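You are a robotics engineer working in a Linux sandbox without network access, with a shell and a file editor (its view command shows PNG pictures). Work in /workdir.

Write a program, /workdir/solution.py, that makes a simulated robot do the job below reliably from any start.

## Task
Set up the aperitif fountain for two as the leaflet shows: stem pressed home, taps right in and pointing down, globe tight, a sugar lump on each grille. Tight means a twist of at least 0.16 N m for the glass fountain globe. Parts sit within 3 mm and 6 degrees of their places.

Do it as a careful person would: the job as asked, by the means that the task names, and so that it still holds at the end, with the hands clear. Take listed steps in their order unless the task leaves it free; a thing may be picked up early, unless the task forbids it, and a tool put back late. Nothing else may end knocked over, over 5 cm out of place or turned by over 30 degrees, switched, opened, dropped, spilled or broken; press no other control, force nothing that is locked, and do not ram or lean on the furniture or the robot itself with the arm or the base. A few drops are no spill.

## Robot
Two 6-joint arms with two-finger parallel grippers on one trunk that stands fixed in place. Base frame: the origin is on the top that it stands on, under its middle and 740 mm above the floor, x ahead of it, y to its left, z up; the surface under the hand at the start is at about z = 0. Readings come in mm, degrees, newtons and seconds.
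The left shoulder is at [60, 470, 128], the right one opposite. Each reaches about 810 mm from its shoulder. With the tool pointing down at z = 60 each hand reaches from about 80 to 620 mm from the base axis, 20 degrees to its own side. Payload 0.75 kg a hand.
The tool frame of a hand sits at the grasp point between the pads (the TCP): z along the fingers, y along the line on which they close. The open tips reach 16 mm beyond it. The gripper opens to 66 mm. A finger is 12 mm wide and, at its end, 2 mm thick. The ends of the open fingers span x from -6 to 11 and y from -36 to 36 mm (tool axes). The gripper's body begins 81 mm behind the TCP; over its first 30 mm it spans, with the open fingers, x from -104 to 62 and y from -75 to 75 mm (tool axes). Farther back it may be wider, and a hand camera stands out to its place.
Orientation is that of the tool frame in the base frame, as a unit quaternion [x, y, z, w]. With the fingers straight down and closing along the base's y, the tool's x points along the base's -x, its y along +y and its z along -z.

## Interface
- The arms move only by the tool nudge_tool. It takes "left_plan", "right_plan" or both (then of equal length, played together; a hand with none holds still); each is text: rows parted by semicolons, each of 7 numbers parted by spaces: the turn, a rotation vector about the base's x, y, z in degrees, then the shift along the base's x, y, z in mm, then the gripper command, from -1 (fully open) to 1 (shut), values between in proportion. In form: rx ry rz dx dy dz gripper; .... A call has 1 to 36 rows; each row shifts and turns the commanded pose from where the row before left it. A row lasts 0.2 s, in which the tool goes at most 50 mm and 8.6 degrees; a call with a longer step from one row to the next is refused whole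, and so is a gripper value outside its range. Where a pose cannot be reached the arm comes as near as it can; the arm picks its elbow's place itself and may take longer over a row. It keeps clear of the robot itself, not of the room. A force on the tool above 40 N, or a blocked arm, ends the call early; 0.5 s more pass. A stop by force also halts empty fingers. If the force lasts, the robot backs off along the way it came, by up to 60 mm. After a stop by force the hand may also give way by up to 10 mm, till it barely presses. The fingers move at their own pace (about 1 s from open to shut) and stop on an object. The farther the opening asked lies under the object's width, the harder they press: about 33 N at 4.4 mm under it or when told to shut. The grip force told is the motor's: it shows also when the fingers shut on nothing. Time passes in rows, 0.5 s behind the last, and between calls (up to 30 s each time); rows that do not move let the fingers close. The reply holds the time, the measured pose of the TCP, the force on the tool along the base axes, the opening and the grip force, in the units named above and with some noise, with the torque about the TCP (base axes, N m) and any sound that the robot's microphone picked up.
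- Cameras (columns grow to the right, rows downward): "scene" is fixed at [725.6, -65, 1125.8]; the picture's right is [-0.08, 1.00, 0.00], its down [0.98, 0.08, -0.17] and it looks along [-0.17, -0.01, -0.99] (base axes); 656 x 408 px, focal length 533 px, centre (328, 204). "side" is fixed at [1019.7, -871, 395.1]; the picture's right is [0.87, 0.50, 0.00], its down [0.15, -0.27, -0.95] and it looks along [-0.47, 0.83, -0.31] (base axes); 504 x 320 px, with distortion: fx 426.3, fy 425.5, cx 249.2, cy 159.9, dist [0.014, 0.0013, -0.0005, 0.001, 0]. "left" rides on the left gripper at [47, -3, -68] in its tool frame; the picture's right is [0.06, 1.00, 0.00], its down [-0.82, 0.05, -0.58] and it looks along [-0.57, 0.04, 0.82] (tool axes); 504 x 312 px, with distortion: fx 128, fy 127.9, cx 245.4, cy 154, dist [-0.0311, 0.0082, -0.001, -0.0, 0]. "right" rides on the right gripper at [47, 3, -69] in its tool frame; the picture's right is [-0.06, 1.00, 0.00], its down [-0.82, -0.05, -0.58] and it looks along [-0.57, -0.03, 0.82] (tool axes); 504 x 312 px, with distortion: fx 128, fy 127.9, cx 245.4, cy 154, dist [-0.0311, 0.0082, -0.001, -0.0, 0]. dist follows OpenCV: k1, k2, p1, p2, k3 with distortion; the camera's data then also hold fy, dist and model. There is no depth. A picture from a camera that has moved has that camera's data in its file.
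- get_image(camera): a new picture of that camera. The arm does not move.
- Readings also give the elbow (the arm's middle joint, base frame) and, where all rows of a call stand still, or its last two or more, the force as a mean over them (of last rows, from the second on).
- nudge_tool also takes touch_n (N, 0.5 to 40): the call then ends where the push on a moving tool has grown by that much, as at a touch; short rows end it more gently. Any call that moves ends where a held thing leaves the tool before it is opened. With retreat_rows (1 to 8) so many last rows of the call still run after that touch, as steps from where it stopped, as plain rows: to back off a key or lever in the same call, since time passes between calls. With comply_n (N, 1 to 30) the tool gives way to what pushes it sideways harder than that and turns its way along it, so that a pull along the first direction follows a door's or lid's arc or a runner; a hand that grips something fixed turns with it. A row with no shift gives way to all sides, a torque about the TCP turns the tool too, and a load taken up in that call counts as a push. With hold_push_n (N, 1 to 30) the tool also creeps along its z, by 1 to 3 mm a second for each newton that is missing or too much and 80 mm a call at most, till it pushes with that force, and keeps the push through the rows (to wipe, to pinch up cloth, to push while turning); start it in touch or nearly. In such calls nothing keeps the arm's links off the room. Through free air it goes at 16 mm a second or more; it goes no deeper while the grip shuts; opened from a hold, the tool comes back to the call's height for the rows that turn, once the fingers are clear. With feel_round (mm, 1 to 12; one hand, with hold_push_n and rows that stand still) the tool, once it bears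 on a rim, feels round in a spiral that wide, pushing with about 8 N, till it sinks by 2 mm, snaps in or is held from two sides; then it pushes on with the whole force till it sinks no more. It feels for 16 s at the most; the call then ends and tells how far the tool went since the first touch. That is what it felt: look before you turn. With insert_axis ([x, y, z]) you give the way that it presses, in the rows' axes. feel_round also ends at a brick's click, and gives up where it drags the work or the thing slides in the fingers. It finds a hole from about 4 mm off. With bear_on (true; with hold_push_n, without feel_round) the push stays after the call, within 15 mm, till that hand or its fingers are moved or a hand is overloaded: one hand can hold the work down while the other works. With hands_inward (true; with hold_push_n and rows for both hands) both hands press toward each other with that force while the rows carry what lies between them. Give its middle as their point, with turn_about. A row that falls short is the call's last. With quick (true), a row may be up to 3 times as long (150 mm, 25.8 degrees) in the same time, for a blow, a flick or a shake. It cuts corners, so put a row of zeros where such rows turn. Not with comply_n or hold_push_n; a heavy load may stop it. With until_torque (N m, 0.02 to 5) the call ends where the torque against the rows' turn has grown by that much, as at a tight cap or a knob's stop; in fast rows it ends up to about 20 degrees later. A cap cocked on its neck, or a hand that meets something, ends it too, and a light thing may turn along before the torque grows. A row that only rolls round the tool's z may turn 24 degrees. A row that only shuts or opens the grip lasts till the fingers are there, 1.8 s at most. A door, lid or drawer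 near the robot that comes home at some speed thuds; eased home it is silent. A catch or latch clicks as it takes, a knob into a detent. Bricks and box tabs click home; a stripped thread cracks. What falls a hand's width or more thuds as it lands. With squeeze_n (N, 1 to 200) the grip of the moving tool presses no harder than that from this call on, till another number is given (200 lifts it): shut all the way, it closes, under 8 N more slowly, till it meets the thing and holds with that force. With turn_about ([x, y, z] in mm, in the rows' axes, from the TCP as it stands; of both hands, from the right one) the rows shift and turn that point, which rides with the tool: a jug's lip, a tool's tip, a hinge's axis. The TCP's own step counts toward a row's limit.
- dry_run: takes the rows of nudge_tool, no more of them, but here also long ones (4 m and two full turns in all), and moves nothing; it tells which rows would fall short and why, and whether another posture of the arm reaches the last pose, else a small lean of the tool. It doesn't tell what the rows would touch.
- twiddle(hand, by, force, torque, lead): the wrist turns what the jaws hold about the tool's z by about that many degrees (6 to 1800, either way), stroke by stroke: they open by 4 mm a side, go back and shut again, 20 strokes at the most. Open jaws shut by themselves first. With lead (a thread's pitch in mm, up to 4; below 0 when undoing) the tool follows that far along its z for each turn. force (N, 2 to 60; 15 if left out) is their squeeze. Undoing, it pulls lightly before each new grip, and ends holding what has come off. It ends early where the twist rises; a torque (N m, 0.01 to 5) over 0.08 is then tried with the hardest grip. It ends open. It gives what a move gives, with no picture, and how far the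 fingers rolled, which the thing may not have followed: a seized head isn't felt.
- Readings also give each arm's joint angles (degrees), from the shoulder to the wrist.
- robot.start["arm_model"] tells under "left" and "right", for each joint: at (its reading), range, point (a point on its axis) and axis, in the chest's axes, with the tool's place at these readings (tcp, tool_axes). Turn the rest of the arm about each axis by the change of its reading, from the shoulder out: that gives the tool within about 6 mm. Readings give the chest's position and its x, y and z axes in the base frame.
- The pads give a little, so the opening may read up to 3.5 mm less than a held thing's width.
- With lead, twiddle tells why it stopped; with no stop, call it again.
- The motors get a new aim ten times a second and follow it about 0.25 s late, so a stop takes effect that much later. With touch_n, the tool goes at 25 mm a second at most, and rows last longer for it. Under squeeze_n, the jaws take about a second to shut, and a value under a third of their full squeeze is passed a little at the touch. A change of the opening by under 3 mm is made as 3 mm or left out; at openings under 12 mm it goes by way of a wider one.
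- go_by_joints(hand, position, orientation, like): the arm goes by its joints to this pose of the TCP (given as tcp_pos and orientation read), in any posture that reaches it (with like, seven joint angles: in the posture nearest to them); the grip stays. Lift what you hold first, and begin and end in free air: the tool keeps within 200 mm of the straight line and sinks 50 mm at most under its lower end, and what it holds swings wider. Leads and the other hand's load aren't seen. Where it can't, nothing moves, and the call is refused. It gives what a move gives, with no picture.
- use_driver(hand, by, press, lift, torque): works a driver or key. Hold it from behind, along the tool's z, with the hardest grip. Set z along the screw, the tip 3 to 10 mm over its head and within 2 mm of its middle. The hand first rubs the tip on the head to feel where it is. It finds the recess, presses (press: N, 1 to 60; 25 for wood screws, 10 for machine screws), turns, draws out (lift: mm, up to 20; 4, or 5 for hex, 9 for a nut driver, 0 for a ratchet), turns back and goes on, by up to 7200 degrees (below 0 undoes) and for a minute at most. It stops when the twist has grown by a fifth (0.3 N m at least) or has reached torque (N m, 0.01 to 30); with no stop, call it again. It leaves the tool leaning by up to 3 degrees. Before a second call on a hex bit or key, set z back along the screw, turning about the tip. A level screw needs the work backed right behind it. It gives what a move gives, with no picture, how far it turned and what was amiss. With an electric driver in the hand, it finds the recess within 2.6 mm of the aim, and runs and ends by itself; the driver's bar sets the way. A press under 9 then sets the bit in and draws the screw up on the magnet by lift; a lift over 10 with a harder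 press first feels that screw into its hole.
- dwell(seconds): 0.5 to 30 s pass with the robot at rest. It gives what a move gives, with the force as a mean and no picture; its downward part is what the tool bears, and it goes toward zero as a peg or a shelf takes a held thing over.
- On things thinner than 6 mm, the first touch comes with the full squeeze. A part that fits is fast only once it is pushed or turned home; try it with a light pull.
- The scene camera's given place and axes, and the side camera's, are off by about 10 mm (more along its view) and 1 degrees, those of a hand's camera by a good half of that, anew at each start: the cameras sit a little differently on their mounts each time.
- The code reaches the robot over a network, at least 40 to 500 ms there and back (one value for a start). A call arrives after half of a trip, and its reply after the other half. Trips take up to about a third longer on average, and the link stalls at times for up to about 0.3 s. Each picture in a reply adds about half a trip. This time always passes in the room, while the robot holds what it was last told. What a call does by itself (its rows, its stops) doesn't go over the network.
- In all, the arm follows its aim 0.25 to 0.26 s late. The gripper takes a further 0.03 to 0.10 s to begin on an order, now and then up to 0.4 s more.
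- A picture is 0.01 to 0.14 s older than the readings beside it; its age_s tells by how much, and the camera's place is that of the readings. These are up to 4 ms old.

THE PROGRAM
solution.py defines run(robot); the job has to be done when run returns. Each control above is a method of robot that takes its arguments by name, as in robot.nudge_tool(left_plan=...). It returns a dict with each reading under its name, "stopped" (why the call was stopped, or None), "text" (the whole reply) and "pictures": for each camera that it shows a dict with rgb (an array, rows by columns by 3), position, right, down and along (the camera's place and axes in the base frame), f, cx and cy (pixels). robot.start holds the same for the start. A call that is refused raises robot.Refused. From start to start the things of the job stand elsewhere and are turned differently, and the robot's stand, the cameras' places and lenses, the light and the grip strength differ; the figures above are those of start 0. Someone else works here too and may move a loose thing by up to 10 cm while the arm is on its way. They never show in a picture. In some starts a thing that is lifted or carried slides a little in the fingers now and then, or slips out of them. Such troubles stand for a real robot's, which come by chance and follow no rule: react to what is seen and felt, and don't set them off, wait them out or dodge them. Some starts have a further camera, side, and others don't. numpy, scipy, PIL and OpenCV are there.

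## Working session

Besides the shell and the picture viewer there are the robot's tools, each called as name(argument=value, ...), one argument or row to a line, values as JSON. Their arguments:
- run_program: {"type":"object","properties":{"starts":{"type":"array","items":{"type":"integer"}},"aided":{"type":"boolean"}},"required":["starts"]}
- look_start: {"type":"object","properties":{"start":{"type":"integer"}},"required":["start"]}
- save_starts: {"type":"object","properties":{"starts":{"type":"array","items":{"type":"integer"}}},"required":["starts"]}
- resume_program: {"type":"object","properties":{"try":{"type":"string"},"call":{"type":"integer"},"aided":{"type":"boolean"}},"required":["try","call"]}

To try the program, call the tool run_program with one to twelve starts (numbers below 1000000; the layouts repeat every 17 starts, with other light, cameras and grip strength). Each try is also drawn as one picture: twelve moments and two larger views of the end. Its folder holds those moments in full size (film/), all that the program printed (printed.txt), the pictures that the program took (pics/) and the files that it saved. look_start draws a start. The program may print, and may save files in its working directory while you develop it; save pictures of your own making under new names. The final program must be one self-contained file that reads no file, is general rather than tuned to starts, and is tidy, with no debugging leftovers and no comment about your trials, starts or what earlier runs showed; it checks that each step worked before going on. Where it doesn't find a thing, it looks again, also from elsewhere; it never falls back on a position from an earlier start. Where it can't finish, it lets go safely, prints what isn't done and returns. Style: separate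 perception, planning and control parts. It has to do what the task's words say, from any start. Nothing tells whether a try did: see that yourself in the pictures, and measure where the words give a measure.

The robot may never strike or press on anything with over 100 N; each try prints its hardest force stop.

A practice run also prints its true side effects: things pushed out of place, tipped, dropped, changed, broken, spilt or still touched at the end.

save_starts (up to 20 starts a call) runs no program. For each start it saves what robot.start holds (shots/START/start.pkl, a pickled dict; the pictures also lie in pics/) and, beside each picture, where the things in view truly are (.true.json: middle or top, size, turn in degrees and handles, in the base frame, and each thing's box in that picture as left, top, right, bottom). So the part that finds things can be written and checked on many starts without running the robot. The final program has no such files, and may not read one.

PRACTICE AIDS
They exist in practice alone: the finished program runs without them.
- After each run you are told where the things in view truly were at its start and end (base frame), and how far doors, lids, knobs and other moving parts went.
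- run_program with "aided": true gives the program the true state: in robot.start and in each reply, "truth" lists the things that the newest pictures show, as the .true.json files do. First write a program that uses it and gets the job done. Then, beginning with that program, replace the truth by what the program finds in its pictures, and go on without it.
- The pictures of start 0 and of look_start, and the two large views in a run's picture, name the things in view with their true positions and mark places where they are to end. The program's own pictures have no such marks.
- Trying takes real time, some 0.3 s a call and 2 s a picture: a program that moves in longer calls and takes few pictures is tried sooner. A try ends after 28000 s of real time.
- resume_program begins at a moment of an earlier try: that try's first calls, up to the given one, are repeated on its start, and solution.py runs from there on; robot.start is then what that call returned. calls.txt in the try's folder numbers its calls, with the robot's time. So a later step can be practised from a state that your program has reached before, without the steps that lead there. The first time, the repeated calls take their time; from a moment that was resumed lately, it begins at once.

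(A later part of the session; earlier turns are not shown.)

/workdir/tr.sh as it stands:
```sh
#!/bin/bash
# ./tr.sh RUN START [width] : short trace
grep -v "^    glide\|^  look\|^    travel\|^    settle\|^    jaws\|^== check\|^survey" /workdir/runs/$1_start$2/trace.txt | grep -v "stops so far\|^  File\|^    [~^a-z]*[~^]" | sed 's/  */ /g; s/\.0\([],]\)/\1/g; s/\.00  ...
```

```bash
cd /workdir; sed -n 135,240p src/10_grasp.py; for s in 0 1 3 9; do ls runs/030_start$s/ck | tail -7 | tr '\n' ' '; echo; grep "choose globe\|^stroke\|CONFIRM.*globe" runs/030_start$s/trace.txt | cut -c1-170; done
```

```text
        cost, goal, alike = plan_leaving(room, side, part, goals, 25 * Z)
        if cost < 12:
            return goal, alike
    return None, None


def plan_detour(room, part, seat, limit):
    """A transfer that lays a part down elsewhere or otherwise, so that a hand can then take it to a seat."""
    best, spots = Transfer(limit), sorted(free_spots(room, part), key=lambda spot: norm(spot - part.middle()))
    for count, (ups, spot) in enumerate(itertools.product((part.kind.rests, [part.pose()[2, :3]]), spots)):
        for rest in shift(spot) @ lying_poses(part.kind, 36, ups):
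            plan = plan_either(room, part, part.pose(), rest[None], 25 * Z, limit=best.cost)
            if plan.side:
                plan.cost += plan_seating(room, part, rest, seat, best.cost - plan.cost).cost
                best = dataclasses.replace(plan, detour=True) if plan.cost < best.cost - 0.01 else best
        if best.side and best.cost < 3 + count / 2:
            break
    return best


def plan_pairing(room, parts, seats):
    """Pairs parts with seats so that all can get there, if need be by a detour; gives the easiest pair and its transfer."""
    plans = {(part, seat): plan_seating(room, part, part.pose(), seat) for part in parts for seat in seats}
    hard = {pair for pair, plan in plans.items() if plan.cost > 6}

    def cost(pair):
        return 6 if pair in hard else min(plans[pair].cost + 2 * plans[pair].detour, 30)

    while True:
        pairs = min((list(zip(order, seats)) for order in itertools.permutations(parts, len(seats))), key=lambda pairs: sum(map(cost, pairs)))
        unsettled = [pair for pair in pairs if pair in hard]
        if not unsettled:
            return *min(pairs, key=cost), plans[min(pairs, key=cost)]
        hard.remove(unsettled[0])
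        detour = plan_detour(room, *unsettled[0], plans[unsettled[0]].cost - 2)
        plans[unsettled[0]] = detour if detour.side else plans[unsettled[0]]


def awkwardness(room, poses):
    """How hard it is for the arms to work at the two ends of the plinth, for each of some poses of it."""
    bearings = np.arange(-110, 111, 20)
    slants = turn(Z, bearings)[:, None] @ turn(Y, [200, 212, 226]) @ HALF_TURN[:, None, None]
    tools = (HALF_TURN @ shift([RING_X, 0, 135]))[:, None, None, None] @ slants
    past_the_stem = np.square(np.maximum(np.abs(bearings) - 90, 0) / 20)[:, None]
    ends = []
    for side in SIDES:
        space = Space(room, side, [body for body in room.bodies if body.kind is not LEAFLET], alone=True)
        joints = space.postures(poses[:, None, None, None, None] @ tools)
        strain = space.strain(joints) + past_the_stem
        chosen = strain <= np.minimum(np.partition(strain.min(2), 2, axis=2)[:, :, None, 2:3], 6)
        strain[chosen] += np.square(np.maximum(7 - space.slack(joints[chosen], 30, most=7), 0) / 4)
        ends.append(np.minimum(np.where(chosen, strain, np.inf).min((2, 3)), 6).mean(2))
    left, right = ends
    return np.minimum((left + right[:, ::-1]).min(1), np.minimum(left, right).sum(1) + 3.5)


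def plan_plinth(room, plinth):
    """A transfer that slides the plinth, as little as will do, to where the arms work well on it; None if it may stay."""
    steps = np.array(list(itertools.product(range(-120, 21, 20), range(-80, 81, 20), [0], [0], [0], range(-90, 91, 15))), float)
    outline = np.column_stack([rounded(250, 120, (45, 29)), np.full(28, 4)])
    rim = np.vstack([along(a, b, 8) for a, b in zip(outline, np.roll(outline, 1, 0))])
    obstacles = Space(room, "left", [plinth], alone=True).obstacles

    def clearance(step):
        points = apply(nudged(plinth.pose(), step), np.vstack([rim, rim + 14 * Z]))
        return min(shape.clearance(apply(inverse(pose), points)).min() for shape, pose in obstacles)

    wanted = min(clearance(np.zeros(6)) - 1, 10)
    steps = np.array([step for step in steps if all(clearance(share * step) > wanted for share in np.linspace(1, 0, 7)[:-1])])
    goals = nudged(plinth.pose(), steps)
    costs = awkwardness(room, goals) + 0.6 * steps.any(1) + norm(steps) / 120
    least, best = costs[~steps.any(1)][0], None
    for i in np.argsort(costs)[:200]:
        if costs[i] < least:
            plan = plan_either(room, plinth, plinth.pose(), goals[[i]], 0 * Z, 0 * Z, min(2 * (least - costs[i]), 7))
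            least, best = (costs[i] + plan.cost / 2, plan) if plan.side else (least, best)
    return best


def plan_stroke(space, pose, choices, costs):
    """The longest turn, clockwise about the z of a pose, that one of some grips allows.

    Gives that grip as it is at the beginning, and the angle.
    """
    step, count = 6, 60
    turned = turn(Z, -step * np.arange(count)) @ choices[:, None]
    joints = space.postures(pose @ turned)
    good = space.strain(joints) < 1.3
    good[good] = space.slack(joints[good], Tool.OPEN) > 5
    onward = good & np.roll(good, -1, 1) & (np.abs(np.roll(joints, -1, 1) - joints).max(2) < 3 * step)
    runs = np.cumprod([np.roll(onward, -i, 1) for i in range(20)], 0)
    strains = np.minimum(space.strain(joints), 9)
    merit = sum(run * (1 - 0.4 * np.roll(strains, -i, 1)) for i, run in enumerate(runs)) - 8 * costs[:, None]
    row, first = np.unravel_index(merit.argmax(), merit.shape)
    return turned[row, first], step * runs[:, row, first].sum()
0824_recover.pkl 0837_next.pkl 0891_next.pkl 0893_recover.pkl 0897_next.pkl 0898_recover.pkl 0902_next.pkl 
choose globe right cost 0.00 width 56 tilt 89.91 xup 1.00
choose globe right cost 0.00 width 56 tilt 89.92 xup 1.00
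stroke 886 [0.14 0.15 0.15 0.14 0.13] h 5.88 [479.0, -39.0, 244.0] 54.00 [479.0, -39.0, 19.0] -40.00
CONFIRM 891 globe False [ 0.  -0.   6.   0.1  0.   0. ] [480.0, -38.0, 233.0] 9.00 0 plinth [479.0, -39.0, 19.0] -40.00
0813_next.pkl 0819_next.pkl 0863_next.pkl 0865_recover.pkl 0869_next.pkl 0870_recover.pkl 0874_next.pkl 
choose globe right cost 0.00 width 56 tilt 40.40 xup 0.65
stroke 858 [0.11 0.1  0.09 0.17 0.1 ] h 4.23 [418.0, -70.0, 244.0] -122.00 [419.0, -70.0, 19.0] 165.00
CONFIRM 863 globe False [ 0.4 -0.3  5.5  0.3  0.3 -1.2] [418.0, -70.0, 233.0] -166.00 0 plinth [419.0, -70.0, 19.0] 164.00
0590_next.pkl 0601_next.pkl 0659_next.pkl 0661_recover.pkl 0665_next.pkl 0666_recover.pkl 0670_next.pkl 
choose globe right cost 0.00 width 56 tilt 69.95 xup 0.94
stroke 654 [0.14 0.12 0.15 0.14 0.19] h 5.23 [425.0, 18.0, 248.0] 134.00 [425.0, 19.0, 19.0] -38.00
CONFIRM 659 globe False [-0.1  0.5  5.6 -0.4 -0.3 -0.5] [425.0, 20.0, 233.0] 89.00 0 plinth [425.0, 18.0, 19.0] -38.00
0557_next.pkl 0564_next.pkl 0622_next.pkl 0624_recover.pkl 0628_next.pkl 0629_recover.pkl 0633_next.pkl 
choose globe right cost 0.00 width 56 tilt 70.02 xup 0.94
stroke 617 [0.16 0.1  0.13 0.12] h 4.12 [463.0, -1.0, 246.0] -30.00 [461.0, 0.0, 19.0] -53.00
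CONFIRM 622 globe False [ 0.2 -0.   5.5 -0.   0.2 -0. ] [462.0, -2.0, 233.0] -67.00 0 plinth [461.0, 0.0, 19.0] -53.00
```

```bash
cd /workdir; ./tr.sh 030 6 | sed -n '/choose key/,$p' | head -28; echo; ./tr.sh 030 4 | sed -n '/choose tap/,$p' | head -64
```

```text
choose key right cost 0.37 width 27.40 tilt 50.15 xup -0.77
lifted 471 key [-0.2 -0.4 -0.4 -2.8 -0. -0.3] 0.46 [504, -285, 68] -143 0 est [ 510.2 -279.42 66.92] -145.39 6.19
 measured 477 [379, 35, 206] -160 6 est [384.15 39.64 204.38] -161.38 1.51
 measured 480 [379, 37, 198] -160 5 est [384.68 42.07 196.76] -161.67 1.92
 pressed 491 left -2.54 push 1.50 
 pressed 503 left 1.83 push 12 
home 503 [ 0.54 0.42 -3.17 -0.09 0.4 0.17] False
inside 503 [ 0.54 0.42 -3.17 -0.09 0.4 0.17]
CONFIRM 508 key True [ 0.2 0.2 0.4 0.1 -0.8 1.6] [381, 35, 176] -160 2 plinth [448, 58, 19] 19.00
 slow plan_detour 105s
choose key None cost inf width None
!!!! Trouble: no hand can take the key to its place.
 fit 517 key True 0.54 [497, 431, 23] -52 180 est [502.19 436.72 23.5 ] 129.29 176.36
 slow plan_detour 117s
choose key None cost inf width None
!!!! Trouble: no hand can take the key to its place.
 fit 525 key True 0.55 [497, 431, 23] -52 180 est [502.14 437.06 23.67] 127.72 177.53
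 slow plan_detour 130s
choose key None cost inf width None
!!!! Trouble: no hand can take the key to its place.
Traceback (most recent call last):

choose tap right cost 0.10 width 20 tilt 29.99 xup -0.50
lifted 323 tap [-0.9 0. 0.6 0.6 0.1 -0.6] 0.64 [508, -282, 60] -108 15 est [ 504.84 -279.19 60.46] -108.82 15.01
 measured 329 [419, -35, 161] -132 0 est [414.59 -32.62 162.1 ] -132.09 0.18
 measured 332 [423, -31, 161] -132 0 est [418.71 -28.37 161.09] -131.87 0.18
 pressed 342 left -0.72 push 0 
 pressed 350 left 0 push 4.50 
home 350 [-5. 0.59 -0.22 0.23 -0.32 -0.14] False
inside 350 [-5. 0.59 -0.22 0.23 -0.32 -0.14]
CONFIRM 355 tap True [-0.7 -0. 0.1 0.3 1.9 0.6] [441, -10, 159] -132 2 plinth [468, 21, 19] 47.00
choose tap left cost 0.34 width 20 tilt 49.88 xup -0.76
lifted 365 tap [ 1.3 1.5 0.1 -3. -1.1 -0.4] 0.66 [512, 332, 67] 176 4 est [505.71 332.79 68.26] 169.59 3.26
 measured 373 [517, 70, 154] 54 1 est [508.52 75.9 154.5 ] 44.30 1.41
 measured 377 [515, 65, 160] 58 1 est [506.84 70.9 160.57] 47.37 0.69
 pressed 383 left 6.11 push 3 
 measured 387 [517, 68, 164] 58 0 est [508.51 73.9 164.18] 47.45 0.74
 pressed 396 left 6.21 push 3 
 measured 400 [516, 66, 162] 59 1 est [507.47 72.37 161.97] 47.74 0.47
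 pressed 410 left 6.06 push 3 
 measured 414 [517, 67, 159] 60 1 est [508.09 73.57 159.42] 47.96 0.25
 pressed 422 left 5.82 push 3 
 measured 428 [517, 66, 160] 60 1 est [507.1 74.28 160.18] 46.21 0.26
 pressed 436 left 5.93 push 3 
 measured 440 [518, 65, 160] 62 0 est [507.31 73.32 159.88] 47.35 0.25
 pressed 448 left 4.55 push 3 
 measured 452 [518, 66, 160] 63 1 est [507.09 74.62 160.21] 47.90 0.36
 pressed 458 left -2.01 push 1.50 
 pressed 469 left 6.61 push 6 
home 469 [ 1.61 -2.32 -0.73 0. 0.11 0.45] False
inside 469 [ 1.61 -2.32 -0.73 0. 0.11 0.45]
 # 471 ['heard: thud']
CONFIRM 478 tap False
 slow fit_lying 9s
 fit 486 tap False None [440, -10, 159] -132 2 est [ 218.28 -275.81 10.51] -36.56 14.92
 slow fit_lying 10s
 fit 494 tap False None [487, -6, 29] -169 90 est [230.73 251.44 15.33] 170.68 23.57
 slow fit_lying 11s
 fit 506 tap False None [487, -6, 29] -169 90 est [244.18 190.41 16.97] -165.71 147.89
 slow fit_lying 9s
 fit 514 tap False None [440, -10, 159] -132 2 est [ 232.67 -170.8 19.06] 10.24 95.18
 slow fit_lying 9s
 fit 528 tap False None [487, -6, 29] -169 90 est [462. 603. 9.66] 0 90.00
!!!! Trouble: a tap is nowhere to be seen.
 slow fit_lying 8s
 fit 541 tap False None [440, -10, 159] -132 2 est [ 214.95 -277.96 9.68] -34.82 90.04
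 slow fit_lying 8s
 fit 549 tap False None [440, -10, 159] -132 2 est [226.74 254.44 20.25] 164.46 26.35
 slow fit_lying 7s
 fit 561 tap True None [440, -10, 159] -132 2 est [228.79 201.11 20.6 ] -87.87 37.29
 slow plan_detour 160s
choose tap None cost inf width None
!!!! Trouble: no hand can take the tap to its place.
 slow fit_lying 8s
 fit 569 tap False None [440, -10, 159] -132 2 est [228.76 201.06 20.61] -87.86 37.29
 slow fit_lying 7s
 fit 575 tap True 0.16 [440, -10, 159] -132 2 est [ 231.76 -261.14 31.76] 175.02 81.22
 fit 575 globe True 0.69 [272, -266, 46] -100 113 est [ 267.87 -262.51 47.65] 178 113.40
 slow plan_detour 166s
choose tap None cost inf width None
!!!! Trouble: no hand can take the tap to its place.
 slow fit_lying 8s
 fit 585 tap True 0.39 [440, -10, 159] -132 2 est [ 226.56 -263.15 19.9 ] 112.78 155.60
 fit 585 globe True 0.53 [272, -266, 46] -100 113 est [ 267.68 -262.72 47.12] -179.74 113.34
 slow plan_detour 150s
choose tap right cost 2.64 width 20 tilt 18.70 xup -0.29
```

```bash
cd /workdir; export OMP_NUM_THREADS=1; cat src/07_search.py src/07_search2.py; sed -n '/^class Kind/,$p' src/04_parts.py | head -50; grep -n "^  look\|lifted\|measured\|pressed" runs/030_start4/trace.txt | sed -n '/look 35[0-9]/,/look 37[7]/p' | cut -c1-200; ONE=340 python3 zz.py tap 55 030.4:358 030.4:361 030.4:365 030.4:367 030.4:372 030.4:373 030.4:376 030.4:377 030.4:427 030.4:428 030.4:451 030.4:452
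```

```text
def lying_poses(kind, step, ups=None):
    """Ways in which a thing can lie with its middle over the origin, on the plane z = 0."""
    poses = []
    for up in ups or kind.ups:
        upright = inverse(frame(np.zeros(3), up, X if abs(unit(up)[0]) < 0.7 else Z)) @ shift(-kind.shape.middle)
        upright = shift(-Z * apply(upright, kind.shape.hull)[:, 2].min()) @ upright
        same = angle_between(kind.alike[:, :3, :3] @ up, up) < 1
        poses.extend(turn(Z, np.arange(0, 360 / same.sum(), step if same.sum() < 5 else 360)) @ upright)
    return poses


def fitness(edges, pixels, spread):
    """How well edges at those pixels agree with the picture's edges and with what stands out in it."""
    picture, rim = edges.picture, edges.contours
    inner, outer = (sample(picture.standout, pixels[..., rim, :] + s * edges.normals[rim]) for s in (-1.5, 2))
    return edges.layer.respond(pixels, edges.normals, spread).mean(-1) + (inner - outer).sum(-1) / max(rim.sum(), 1)


# How far a fit may stray from its first pose.
FREE, FIRM, STILL = np.array([[6, 6, 5, 14, 14, 14], [6, 6, 1, 0.6, 0.6, 14], [0.2] * 6])


def polish(kind, pose, views, spread=FREE):
    """Fits a pose to the edges in several views: pairs of a picture and what may hide things in it.

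    Gives the pose, the share of edges that match, and a score to compare fits by.
    """
    middle, first = shift(kind.shape.middle), pose
    prior = np.diag(spread ** -2)
    for reach, width in ((6, 3), (4, 2), (3, 1.2), (2, 0.8)):
        seen = [Edges(picture, kind.shape, pose, blockers) for picture, blockers in views]
        seen = [edges.search(reach) for edges in seen if edges.count > 5]
        for _ in range(2):
            information, pull, steps = prior, -prior @ difference(pose @ middle, first @ middle), twists(pose @ middle)
            for more, further in (edges.information(pose, width) for edges in seen):
                information, pull = information + steps.T @ more @ steps, pull + steps.T @ further
            pose = nudged(pose @ middle, np.linalg.solve(information, pull)) @ inverse(middle)
    if not seen:
        return pose, 0, 0
    shares = unit([edges.count for edges in seen]) ** 2
    match = shares @ [edges.match(pose) for edges in seen]
    score = shares @ [fitness(edges, edges.picture.project(apply(pose, edges.local)), 0) for edges in seen]
    return pose, match, match + score / 2


def best_fit(kind, poses, shifts, views, count=8, spread=FREE):
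    """The best fit of a thing that is near one of some poses, shifted by one of some shifts."""
    guesses = []
    for pose in poses:
        scores = np.zeros(len(shifts))
        for picture, blockers in views:
            edges = Edges(picture, kind.shape, pose, blockers, spacing=3)
            if edges.count > 5:
                scores += fitness(edges, picture.project(apply(pose, edges.local) + shifts[:, None]), 1)
        guesses.append((scores.max(), shift(shifts[scores.argmax()]) @ pose))
    chosen = []
    for _, pose in sorted(guesses, key=lambda guess: -guess[0]):
        if len(chosen) < count and all(distance(pose @ kind.alike, other)[1].min() > 20 for other in chosen):
            chosen.append(pose)
    return max((polish(kind, pose, views, spread) for pose in chosen), key=lambda fit: fit[2])


def fit_lying(kind, spot, views, reach, tumbled=False):
    """The best fit of a thing near a spot: lying firmly on it, unless a leaning or raised pose is clearly better."""
    def fit(ups, heights, count, spread):
        poses = shift(spot) @ lying_poses(kind, 8 if kind.shape.radius > 60 else 15, ups)
        steps = np.arange(-reach, reach + 1, 3)
        return best_fit(kind, poses, np.array(list(itertools.product(steps, steps, heights))), views, count, spread)

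    firm, free = fit(kind.rests, [0], 4, FIRM), fit(kind.ups, [0, 4, 9], 8, FREE)
    best = firm if firm[2] > free[2] - 0.04 else free
    if tumbled and best[1] < kind.least_match + 0.15:
        anyhow = fit(kind.leanings, [0, 6], 12, FREE)
        best = best if best[2] > anyhow[2] - 0.06 else anyhow
    return best


def tinge(kind, pose, views):
    """How much of a thing's own colour there is just inside its contour."""
    hues = []
    for picture, blockers in views:
        edges = Edges(picture, kind.shape, pose, blockers)
        hues.extend(sample(picture.hues[kind.colour], edges.pixels - 2 * edges.normals)[edges.contours] if edges.count else [])
    return np.mean(hues or 0)


def slid(pose, toward, pinch):
    """A pose moved toward another as far as sliding and turning between the pads allows, whose pose is pinch."""
    slip = difference(inverse(pinch) @ toward @ inverse(pose) @ pinch, np.eye(4)) * [1, 0, 1, 0, 1, 0]
    return pinch @ nudged(np.eye(4), slip) @ inverse(pinch) @ pose


def fit_held(part, pinch, views):
    """The best fit of a thing that may have slid and turned between the pads, whose pose is pinch."""
    steps = np.arange(-10, 10.1, 1.25)
    poses = turn_about(place(pinch), pinch[:3, 1], np.arange(-66, 67, 6)) @ part.pose()
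    return best_fit(part.kind, poses, np.array(list(itertools.product(steps, [0], steps))) @ pinch[:3, :3].T, views, 4)


CELL = 3.0
GRID = np.stack(np.meshgrid(np.arange(-90, 810, CELL), np.arange(-720, 720, CELL), 0, indexing="ij"), -1)[:, :, 0]


def from_above(picture, image, height):
    """An image in a picture's pixels as seen from straight above, at some height; zero out of view."""
    pixels = picture.project(GRID + height * Z)
    return sample(image.astype(np.float32), pixels) * picture.inside(pixels, 1)


def stencil(shape, pose, line):
    """A filter that responds to a shape's outline as seen along a line, and not to what is round it."""
    halo = 2 + int(shape.radius / 40)
    half = int(shape.radius * norm(line / line[2]) / CELL) + halo + 2
    inside = np.zeros((2 * half + 1,) * 2, np.uint8)
    for corners in shape.corners:
        points = (corners - shape.middle) @ pose[:3, :3].T
        cells = (points - points[:, 2:] * line / line[2])[:, 1::-1] / CELL + half
        cv2.fillConvexPoly(inside, cv2.convexHull((cells * 16).round().astype(np.int32)), 1, shift=4)
    ring = cv2.dilate(inside, disc(halo + 1)) - cv2.dilate(inside, disc(1))
    return (inside / inside.sum() - ring / ring.sum()).astype(np.float32) / 2


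def likely_poses(kind, picture, evidence, allowed, poses=None, line=-Z):
    """The few places where a thing's outline best fits evidence from -1 to 1, as scores and poses."""
    poses = poses or lying_poses(kind, min(20, 700 / kind.shape.radius))
    heights = [round(apply(pose, kind.shape.middle)[2]) + 4 for pose in poses]
    charts = {height: from_above(picture, evidence, height) for height in set(heights)}
    best, which = np.zeros(allowed.shape, np.float32), np.zeros(allowed.shape, int)
    for i, (pose, height) in enumerate(zip(poses, heights)):
        scores = cv2.filter2D(charts[height], -1, stencil(kind.shape, pose, line), borderType=cv2.BORDER_CONSTANT)
        which[scores > best] = i
        best = np.maximum(best, scores)
    best *= allowed
    found = []
    while len(found) < 4 and best.max() > 0.1:
        cell = np.unravel_index(best.argmax(), best.shape)
        found.append((best[cell], shift(GRID[cell]) @ poses[which[cell]]))
        best[norm(GRID - GRID[cell]) < kind.shape.radius + 8] = 0
    return found
class Kind:
    """A kind of thing: its shape and colour, how it can lie, where it can be pinched, and its symmetry."""

    def __init__(self, name, shape, colour, least_match=0.45, rests=(Z,), ups=(), pinches=(), alike=(np.eye(4),)):
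        self.name, self.shape, self.colour, self.least_match = name, shape.finish(), colour, least_match
        self.rests = rests          # its own directions that point up when it lies firmly on the table
        self.ups = (*rests, *ups)   # and those that do when it is found lying about
        self.pinches = pinches      # middle, closing axis, width and cost
        self.alike = np.array(alike)
        self.leanings = []          # directions all round, one for all that are alike
        for up in (turn(Z, bearing)[:3, :3] @ leaning(tilt) for tilt in range(0, 181, 20) for bearing in range(0, 360, 15)):
            if all(angle_between(self.alike[:, :3, :3] @ up, other).min() > (19 if len(alike) > 4 else 27) for other in self.leanings):
                self.leanings.append(up)
        points = shape.rims[:, 0]
        chosen = [points[0]]
        while len(chosen) < 40 and cdist(points, chosen).min(1).max() > 7:
            chosen.append(points[cdist(points, chosen).min(1).argmax()])
        self.balls = np.array([[*point, 3, 0] for point in chosen])


def rounded(length, width, radii):
    """A rectangle with round corners of one radius at +x and another at -x."""
    outline = []
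    for quarter, corner in enumerate(rectangle(2, 2)):
        radius, angles = radii[int(corner[0] < 0)], (quarter + np.linspace(0, 1, 7)) * np.pi / 2
        outline.extend(corner * [length / 2 - radius, width / 2 - radius] + radius * np.stack([np.cos(angles), np.sin(angles)], 1))
    return np.array(outline)
439:  look 354 left board:0.63 board:0.77 plinth:0.56 grille:0.43 grille:0.68 stem:0.42 tap:0.73 tap:0.56 glass:0.00 lump:0.52 lump:0.54 (1.2s)
440:  look 355 right board:0.68 board:0.69 plinth:0.65 grille:0.40 stem:0.59 tap:0.67 tap:0.44 glass:0.09 lump:0.63 (1.3s)
446:  look 358 left board:0.67 tap:0.69 key:0.30 (0.9s)
448:  look 360 left board:0.72 tap:0.69 key:0.28 (0.8s)
454:  look 365 left board:0.73 tap:0.66 key:0.29 (0.9s)
455:lifted 365 tap [ 1.3  1.5  0.1 -3.  -1.1 -0.4] 0.66 [512.0, 332.0, 67.0] 176.00 4 est [505.71 332.79  68.26] 169.59 3.26
457:  look 368 left board:0.61 plinth:0.69 grille:0.44 grille:0.56 stem:0.49 globe:0.52 tap:0.66 glass:0.30 glass:0.57 lump:0.70 (1.2s)
460:  look 372 left board:0.56 plinth:0.64 grille:0.44 grille:0.57 stem:0.47 globe:0.50 tap:0.62 glass:0.35 glass:0.59 lump:0.60 lump:0.74 (0.9s)
461:  look 373 right board:0.62 board:0.68 plinth:0.73 grille:0.66 grille:0.68 stem:0.68 tap:0.52 tap:0.47 lump:0.33 (1.2s)
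462:  measured 373 [517.0, 70.0, 154.0] 54.00 1 est [508.52  75.9  154.5 ] 44.30 1.41
464:  look 376 left board:0.58 plinth:0.61 grille:0.53 grille:0.61 stem:0.47 globe:0.60 tap:0.63 glass:0.30 glass:0.61 lump:0.63 lump:0.72 (1.0s)
465:  look 377 right board:0.62 board:0.68 plinth:0.73 grille:0.69 grille:0.57 stem:0.69 tap:0.51 tap:0.40 lump:0.64 (1.1s)
```

View /workdir/v/a.jpg

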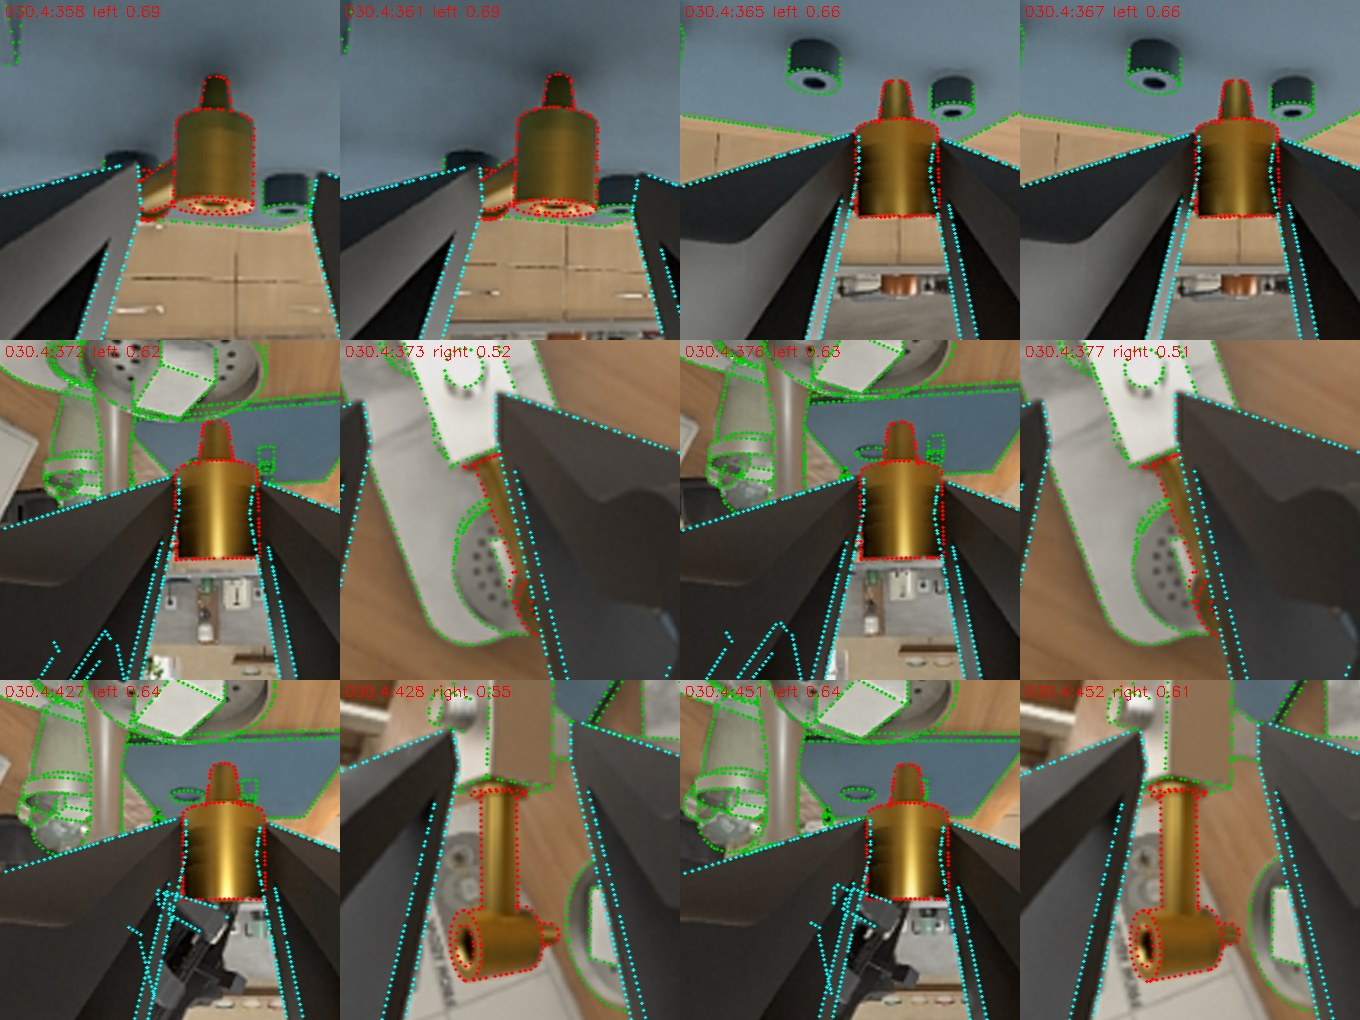

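```bash
cd /workdir; cat > ov.py <<'E'
# python3 ov.py RUN n n n ... : overlays
import cv2,numpy as np,sys,glob
run=sys.argv[1].replace('.','_start'); a=[]
for n in sys.argv[2:]:
    f=max(f for f in glob.glob('/workdir/runs/%s/ov/*'%run) if int(f.split('/')[-1][:4])<=int(n)); im=cv2.resize(cv2.imread(f),(756,468),interpolation=cv2.INTER_AREA)
    cv2.putText(im,f.split('/')[-1],(4,16),0,0.6,(0,0,255),2); a.append(im)
if len(a)%2: a.append(a[0]*0)
cv2.imwrite('/workdir/v/a.jpg',np.vstack([np.hstack(a[i:i+2]) for i in range(0,len(a),2)]),[1,88])
E
python3 ov.py 030.4 373 377 428 452
```

```text
(no output)
```

View /workdir/v/a.jpg

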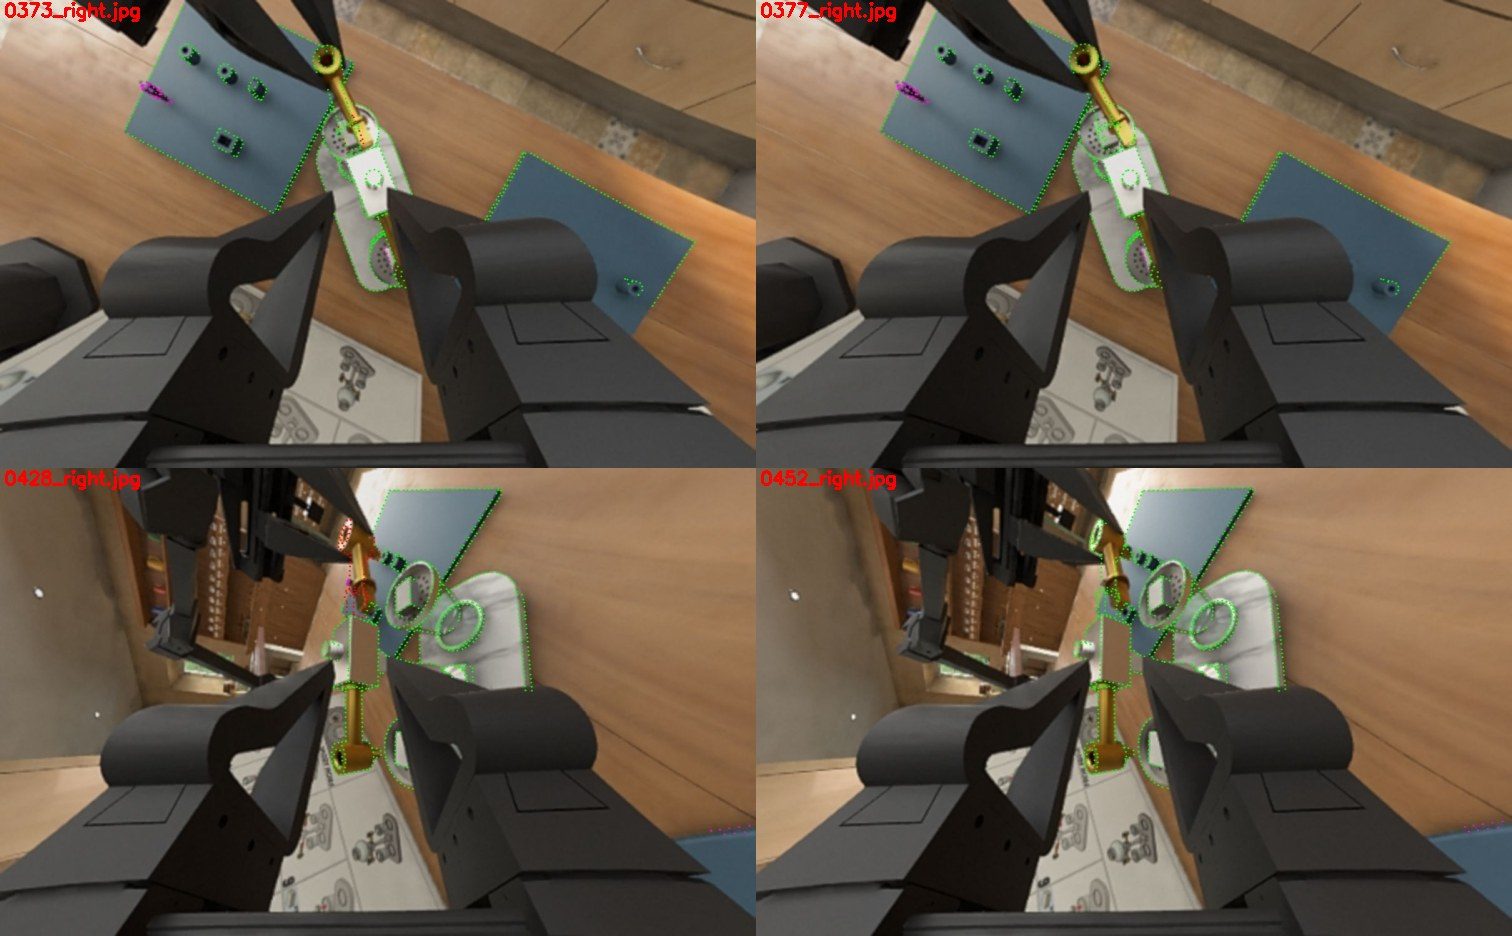

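```bash
cd /workdir; ./tr.sh 030 1 | sed -n '1,/choose tap/p' | grep -v "measured\|^home\|^ pressed" | head -70
```

```text
 slow plan_plinth 7s
drag right 0.12 [-20. 20. -45.]
!!!! Trouble: what the right hand held slipped out of it.
 slow plan_plinth 6s
drag right 0.12 [-20. 20. -30.]
!!!! Trouble: what the right hand held slipped out of it.
!!!! Trouble: what the left hand held slipped out of it.
 slow plan_plinth 5s
 slow fit_lying 17s
 fit 60 stem False None [402, 153, 20] -179 89 est [399.65 194.79 26.51] 177.26 97.49
 slow fit_lying 16s
 fit 64 stem False None [402, 153, 20] -179 89 est [389.42 190.4 24.16] -15.14 89.64
 slow fit_lying 16s
 fit 70 stem True 0.56 [402, 153, 20] -179 89 est [390.03 165.45 20.61] -179.66 89.14
 fit 70 tap True 0.43 [524, 248, 18] 93 15 est [511.87 257.63 19.08] 90.78 14.71
choose stem left cost 0.50 width 14.40 tilt 82.85 xup 0.99
lifted 78 stem [ 0.3 -0. 0.1 0.1 0.1 -1. ] 0.53 [401, 154, 60] -179 89 est [389.03 163.72 61.14] -179.24 89.12
inside 105 [ 0.52 -1.03 0.05 0.58 0.06 0.46]
CONFIRM 114 stem False
 slow fit_lying 17s
 fit 121 stem True 0.44 [400, 91, 19] 142 95 est [390.02 96.09 23.11] -37.84 94.91
choose stem left cost 0 width 14.40 tilt 71.66 xup 0.95
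lifted 129 stem [ 0.4 2. 0.4 0.2 -0.2 -0.6] 0.46 [400, 90, 60] 142 95 est [388.52 95.01 59.44] -38.57 95.01
 # 220 ['heard: snap']
inside 220 [-0.48 -2.33 -3.48 -0.35 0.16 0.28]
CONFIRM 225 stem True [ 0.2 -0.7 -0.4 -0.1 0.2 0. ] [419, -69, 104] 167 0 plinth [419, -69, 19] 166.00
 fit 231 glass True 0.60 [643, -234, 49] 56 0 est [ 634. -226.75 49.72] 3.06 0.61
 fit 236 glass True 0.38 [662, 139, 46] -93 15 est [654.79 142.81 43.56] 165.94 16.39
choose glass right cost 0.05 width 51.70 tilt 58.94 xup 0.86
lifted 245 glass [ 0.5 0.2 0.5 -0.3 0.4 -0. ] 0.50 [644, -233, 92] 56 0 est [ 634.55 -226.05 92.06] -56.86 0.35
inside 262 [-1.27 0.07 -1.02 0.33 0.1 0.03]
CONFIRM 269 glass True [ 0.2 -0.7 -0.2 0.4 -0.4 0. ] [486, -86, 61] 99 0 plinth [419, -69, 19] 166.00
choose glass left cost 0.02 width 51.70 tilt 70.94 xup 0.95
lifted 282 glass [ 0.4 0.1 0.4 -0.2 -0.3 0. ] 0.34 [662, 138, 89] -93 15 est [653.1 143.73 90.07] 90.51 15.25
inside 303 [ 0.03 -1.07 0.26 -0.43 0.27 0.35]
CONFIRM 308 glass True [-0. 0.2 -0.2 0.4 1.2 -0.2] [351, -51, 61] 161 0 plinth [419, -69, 19] 166.00
 fit 313 grille True 0.66 [595, 298, 16] 170 0 est [587.23 304.16 15.64] -1.80 0.82
 fit 313 tap True 0.60 [524, 248, 18] 93 15 est [515.43 255.26 17.84] 92.38 15.03
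 fit 313 lump True 0.44 [633, 357, 14] -133 0 est [626.69 364.43 14.78] 47.36 0.32
 fit 313 key True 0.48 [587, 366, 23] -85 0 est [579.71 371.62 24.14] 96.67 13.48
 fit 318 grille True 0.77 [654, -476, 16] 126 0 est [ 645.97 -468.91 15.54] -3.14 0.42
 fit 318 lump True 0.69 [573, -494, 14] 40 0 est [ 564.53 -484.57 12.87] 40.19 0.08
choose grille left cost 0.70 width 58.40 tilt 20.78 xup 0.35
lifted 329 grille [ 1.1 -0.2 0.4 0.5 2.7 -0. ] 0.88 [596, 297, 61] 170 0 est [588.84 304.05 61.74] 73.14 2.93
inside 351 [ 0.61 0.97 -0.02 -0.18 -0.27 -0.03]
CONFIRM 356 grille True [ 0.5 -0.7 -0.1 0.3 0.5 0.6] [352, -51, 103] 82 0 plinth [419, -69, 19] 166.00
choose grille right cost 0.71 width 58.40 tilt 28.96 xup 0.48
lifted 367 grille [-1.8 1.9 2.9 -5.9 -4.1 -0.2] 0.68 [654, -476, 60] 126 0 est [ 645.52 -469.14 57.46] -152.21 7.80
inside 392 [-1.58 -1.23 -0.09 0.08 0.15 -0.28]
CONFIRM 401 grille False [ 0.5 -3.1 0.4 0.8 1. -0. ] [485, -86, 103] -87 0 plinth [419, -69, 19] 166.00
lifted 412 grille [ 1.2 -2. -0.5 -15.9 -9.2 -0. ] 0.23 [486, -84, 118] -87 0 est [477.21 -76.51 121.05] -13.09 18.29
inside 429 [-0.66 -0.63 -0.76 0.45 0.2 -0.13]
CONFIRM 434 grille True [-1. -0.1 -0.8 1. 0.4 -1.2] [486, -85, 103] -88 0 plinth [419, -69, 19] 166.00
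 fit 439 lump True 0.69 [633, 357, 14] -133 0 est [626.09 361.48 15.83] 46.55 2.46
 fit 439 key False 0.20 [587, 366, 23] -85 0 est [580.64 370.85 23.46] 95.58 12.22
 fit 444 lump True 0.79 [573, -494, 14] 40 0 est [ 564.19 -487.3 13.66] 40.53 0.31
 fit 444 tap True 0.53 [545, -421, 18] -175 15 est [ 536.75 -415.72 17.45] -174.84 15.81
choose lump right cost 1.72 width 27 tilt 39.24 xup 0.63
lifted 454 lump [ 0.1 0.7 2.8 -4.3 -0.2 0.5] 0.68 [574, -493, 59] 41 0 est [ 565.94 -487.83 57.39] -140.20 4.86
inside 472 [-0.36 0.27 -1.45 0.28 0.11 0.07]
CONFIRM 477 lump True [-0.7 0.3 -1.2 -1.2 -0.4 1.1] [486, -84, 110] 167 0 plinth [419, -69, 19] 166.00
choose lump left cost 2.86 width 18 tilt 20.53 xup -0.35
lifted 489 lump [-1.2 -0.3 0.1 0.5 -0.4 -0.6] 0.61 [632, 355, 58] -134 1 est [625.51 361.34 60.51] 46.82 1.85
inside 506 [-0.91 1.73 -0.53 0.03 0.05 0.02]
CONFIRM 515 lump False [-1.1 2.3 -0.4 0.2 0.1 -0.1] [351, -47, 110] 165 0 plinth [419, -69, 19] 166.00
lifted 525 lump [-1.8 0.1 0.6 -0.8 -3.2 -0.7] 0.72 [351, -48, 122] 165 0 est [343.41 -41.16 121.16] -14.56 2.69
inside 545 [ 0.52 -1.12 -1.55 0.16 -0.02 -0.08]
CONFIRM 550 lump True [ 0.1 -0.9 -0.2 1.7 0.8 1. ] [351, -51, 110] 165 0 plinth [419, -69, 19] 166.00
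 fit 555 tap True 0.56 [524, 248, 18] 93 15 est [517.52 255.29 18.14] 92.76 15.03
 fit 560 tap True 0.66 [545, -421, 18] -175 15 est [ 537.18 -414.84 17.87] -175.13 14.84
```

```bash
cd /workdir; ./tr.sh 030 0 | sed -n '/choose glass/,/choose grille/p' | head -75
```

```text
choose glass right cost 0 width 51.70 tilt 49.90 xup 0.76
lifted 126 glass [-0.1 -0.7 -0.3 0.4 0.1 0.1] 0.44 [574, -513, 88] -8 14 est [ 573.16 -518.89 87.69] 151.17 14.59
 measured 133 [533, -78, 76] 160 4 est [531.83 -87.04 77.62] -41.01 0.65
 measured 136 [531, -78, 71] 160 4 est [530.21 -87.03 71.72] -41.23 1.42
 pressed 146 left 4.56 push 3 
 measured 150 [530, -77, 68] 160 5 est [529.27 -86.5 69.11] -41.15 0.58
 pressed 154 left 5.22 push 3 
 measured 158 [530, -76, 71] 160 6 est [528.57 -86.74 71.87] -40.93 0.26
 pressed 168 left 5.52 push 3 
 measured 172 [531, -76, 72] 160 7 est [529.17 -85.91 72.29] -40.82 1.64
 pressed 179 left 3.85 push 3 
 measured 184 [530, -77, 74] 160 5 est [529.13 -87.28 77.04] -41.09 0.64
 pressed 188 left 6.35 push 3 
 measured 192 [530, -77, 69] 159 5 est [528.62 -87.16 71.81] -41.09 1.34
 pressed 201 left 6.40 push 3 
 measured 205 [530, -76, 71] 159 5 est [529.21 -85.75 72.24] -40.71 0.39
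 pressed 210 left 5.22 push 3 
 measured 214 [530, -76, 70] 159 5 est [529.02 -85.71 71.83] -41.24 0.77
 pressed 222 left 6.09 push 3 
 measured 227 [531, -78, 75] 159 5 est [529.48 -88.04 76.72] -41.16 1.20
 pressed 236 left 6.16 push 3 
 measured 240 [530, -76, 70] 159 7 est [527.75 -86.18 71.48] -40.56 0.49
 pressed 249 left 5.30 push 3 
 measured 253 [532, -77, 70] 158 6 est [530.27 -87.8 72.98] -40.91 0.69
 pressed 258 left 7.32 push 3 
 measured 262 [532, -76, 71] 159 6 est [529.36 -86.82 72.67] -40.74 0.91
 pressed 270 left 6.18 push 3 
 measured 275 [531, -75, 74] 158 7 est [529.35 -84.26 75.95] -40.78 1.93
 pressed 283 left 6.03 push 3 
 measured 287 [530, -79, 69] 158 4 est [528.67 -87.2 69.82] -41.20 1.05
 pressed 293 left 5.35 push 3 
 measured 297 [531, -78, 74] 158 4 est [529.52 -87.9 76.33] -40.60 1.60
 pressed 305 left 6.35 push 3 
!!!! Trouble: the glass does not go in.
 pressed 318 left 9.01 push 1.50 
put down 321 [283, -352, 60] -131 5 est [ 287.82 -358.52 44.02] -0.13 0.20
 fit 327 glass False None [222, -429, 41] -132 0 est [ 286.2 -358.33 43.93] -0.21 0.21
 fit 331 glass False None [222, -429, 41] -132 0 est [ 205.62 -342.54 51.61] 90.12 21.31
 fit 338 glass True 0.44 [222, -429, 41] -132 0 est [ 218.62 -434.12 42.55] -2.83 0.82
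choose glass right cost 0 width 51.70 tilt 49.91 xup 0.76
lifted 346 glass [ 0.6 -0.2 -0. 0.7 0.6 -0. ] 0.46 [221, -428, 85] -132 0 est [ 219.47 -432.52 88.12] 71.97 0.54
 measured 352 [535, -80, 76] 115 5 est [532.24 -87.71 75.92] -41.48 0.75
 measured 355 [531, -78, 72] 115 5 est [528.52 -86.08 70.9 ] -41.53 1.52
 pressed 362 left 3.02 push 3 
 measured 366 [533, -77, 72] 116 6 est [529.64 -86.21 71.23] -41.49 2.00
 pressed 372 left 3.62 push 3 
 measured 376 [532, -76, 73] 116 7 est [529.04 -84.66 72.54] -41.57 0.08
 pressed 383 left 3.42 push 3 
 measured 387 [532, -77, 74] 117 7 est [529.55 -81.92 73.56] -40.82 6.57
 pressed 394 left -0.22 push 1.50 
 pressed 396 left 5.21 push 1.50 
home 396 [-0.61 -0.74 0.21 0.22 0.25 -0.01] False
inside 396 [-0.61 -0.74 0.21 0.22 0.25 -0.01]
CONFIRM 401 glass True [ 0.1 -0.5 -0. -0.2 -0.7 0.1] [530, -81, 61] 116 0 plinth [478, -35, 19] -41.00
choose glass left cost 0 width 51.70 tilt 50.04 xup 0.77
lifted 410 glass [ 0.3 -0.6 0.3 0.2 -0.3 -0. ] 0.35 [521, 123, 94] 52 0 est [519.65 118.28 93.21] -10.85 0.45
 measured 416 [424, 11, 76] 22 1 est [422.52 6.79 76.41] -41.02 0.62
 measured 419 [425, 11, 71] 22 1 est [423.64 7.08 71.33] -41.34 0.65
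 pressed 425 left -0.56 push 1.50 
 pressed 427 left 5.37 push 1.50 
home 427 [-0.98 -0.35 0.37 -0.23 0.14 -0.17] False
inside 427 [-0.98 -0.35 0.37 -0.23 0.14 -0.17]
CONFIRM 432 glass True [-1. -0.5 0.5 -0.2 0.3 0.2] [424, 11, 61] 21 0 plinth [478, -35, 19] -41.00
 fit 437 grille True 0.80 [628, -313, 16] 164 0 est [ 624.67 -318.31 15.88] 0.64 1.00
 fit 437 tap True 0.76 [546, -332, 28] -100 1 est [ 542.79 -337.11 28.5 ] -99.87 1.15
 fit 442 grille True 0.78 [648, 263, 16] 133 0 est [649.15 256.91 15.42] 2.03 0.62
 fit 442 tap True 0.62 [561, 256, 18] 51 15 est [560.88 251.98 18.27] 51.16 14.16
choose grille left cost 0.62 width 58.40 tilt 30.10 xup 0.50
```

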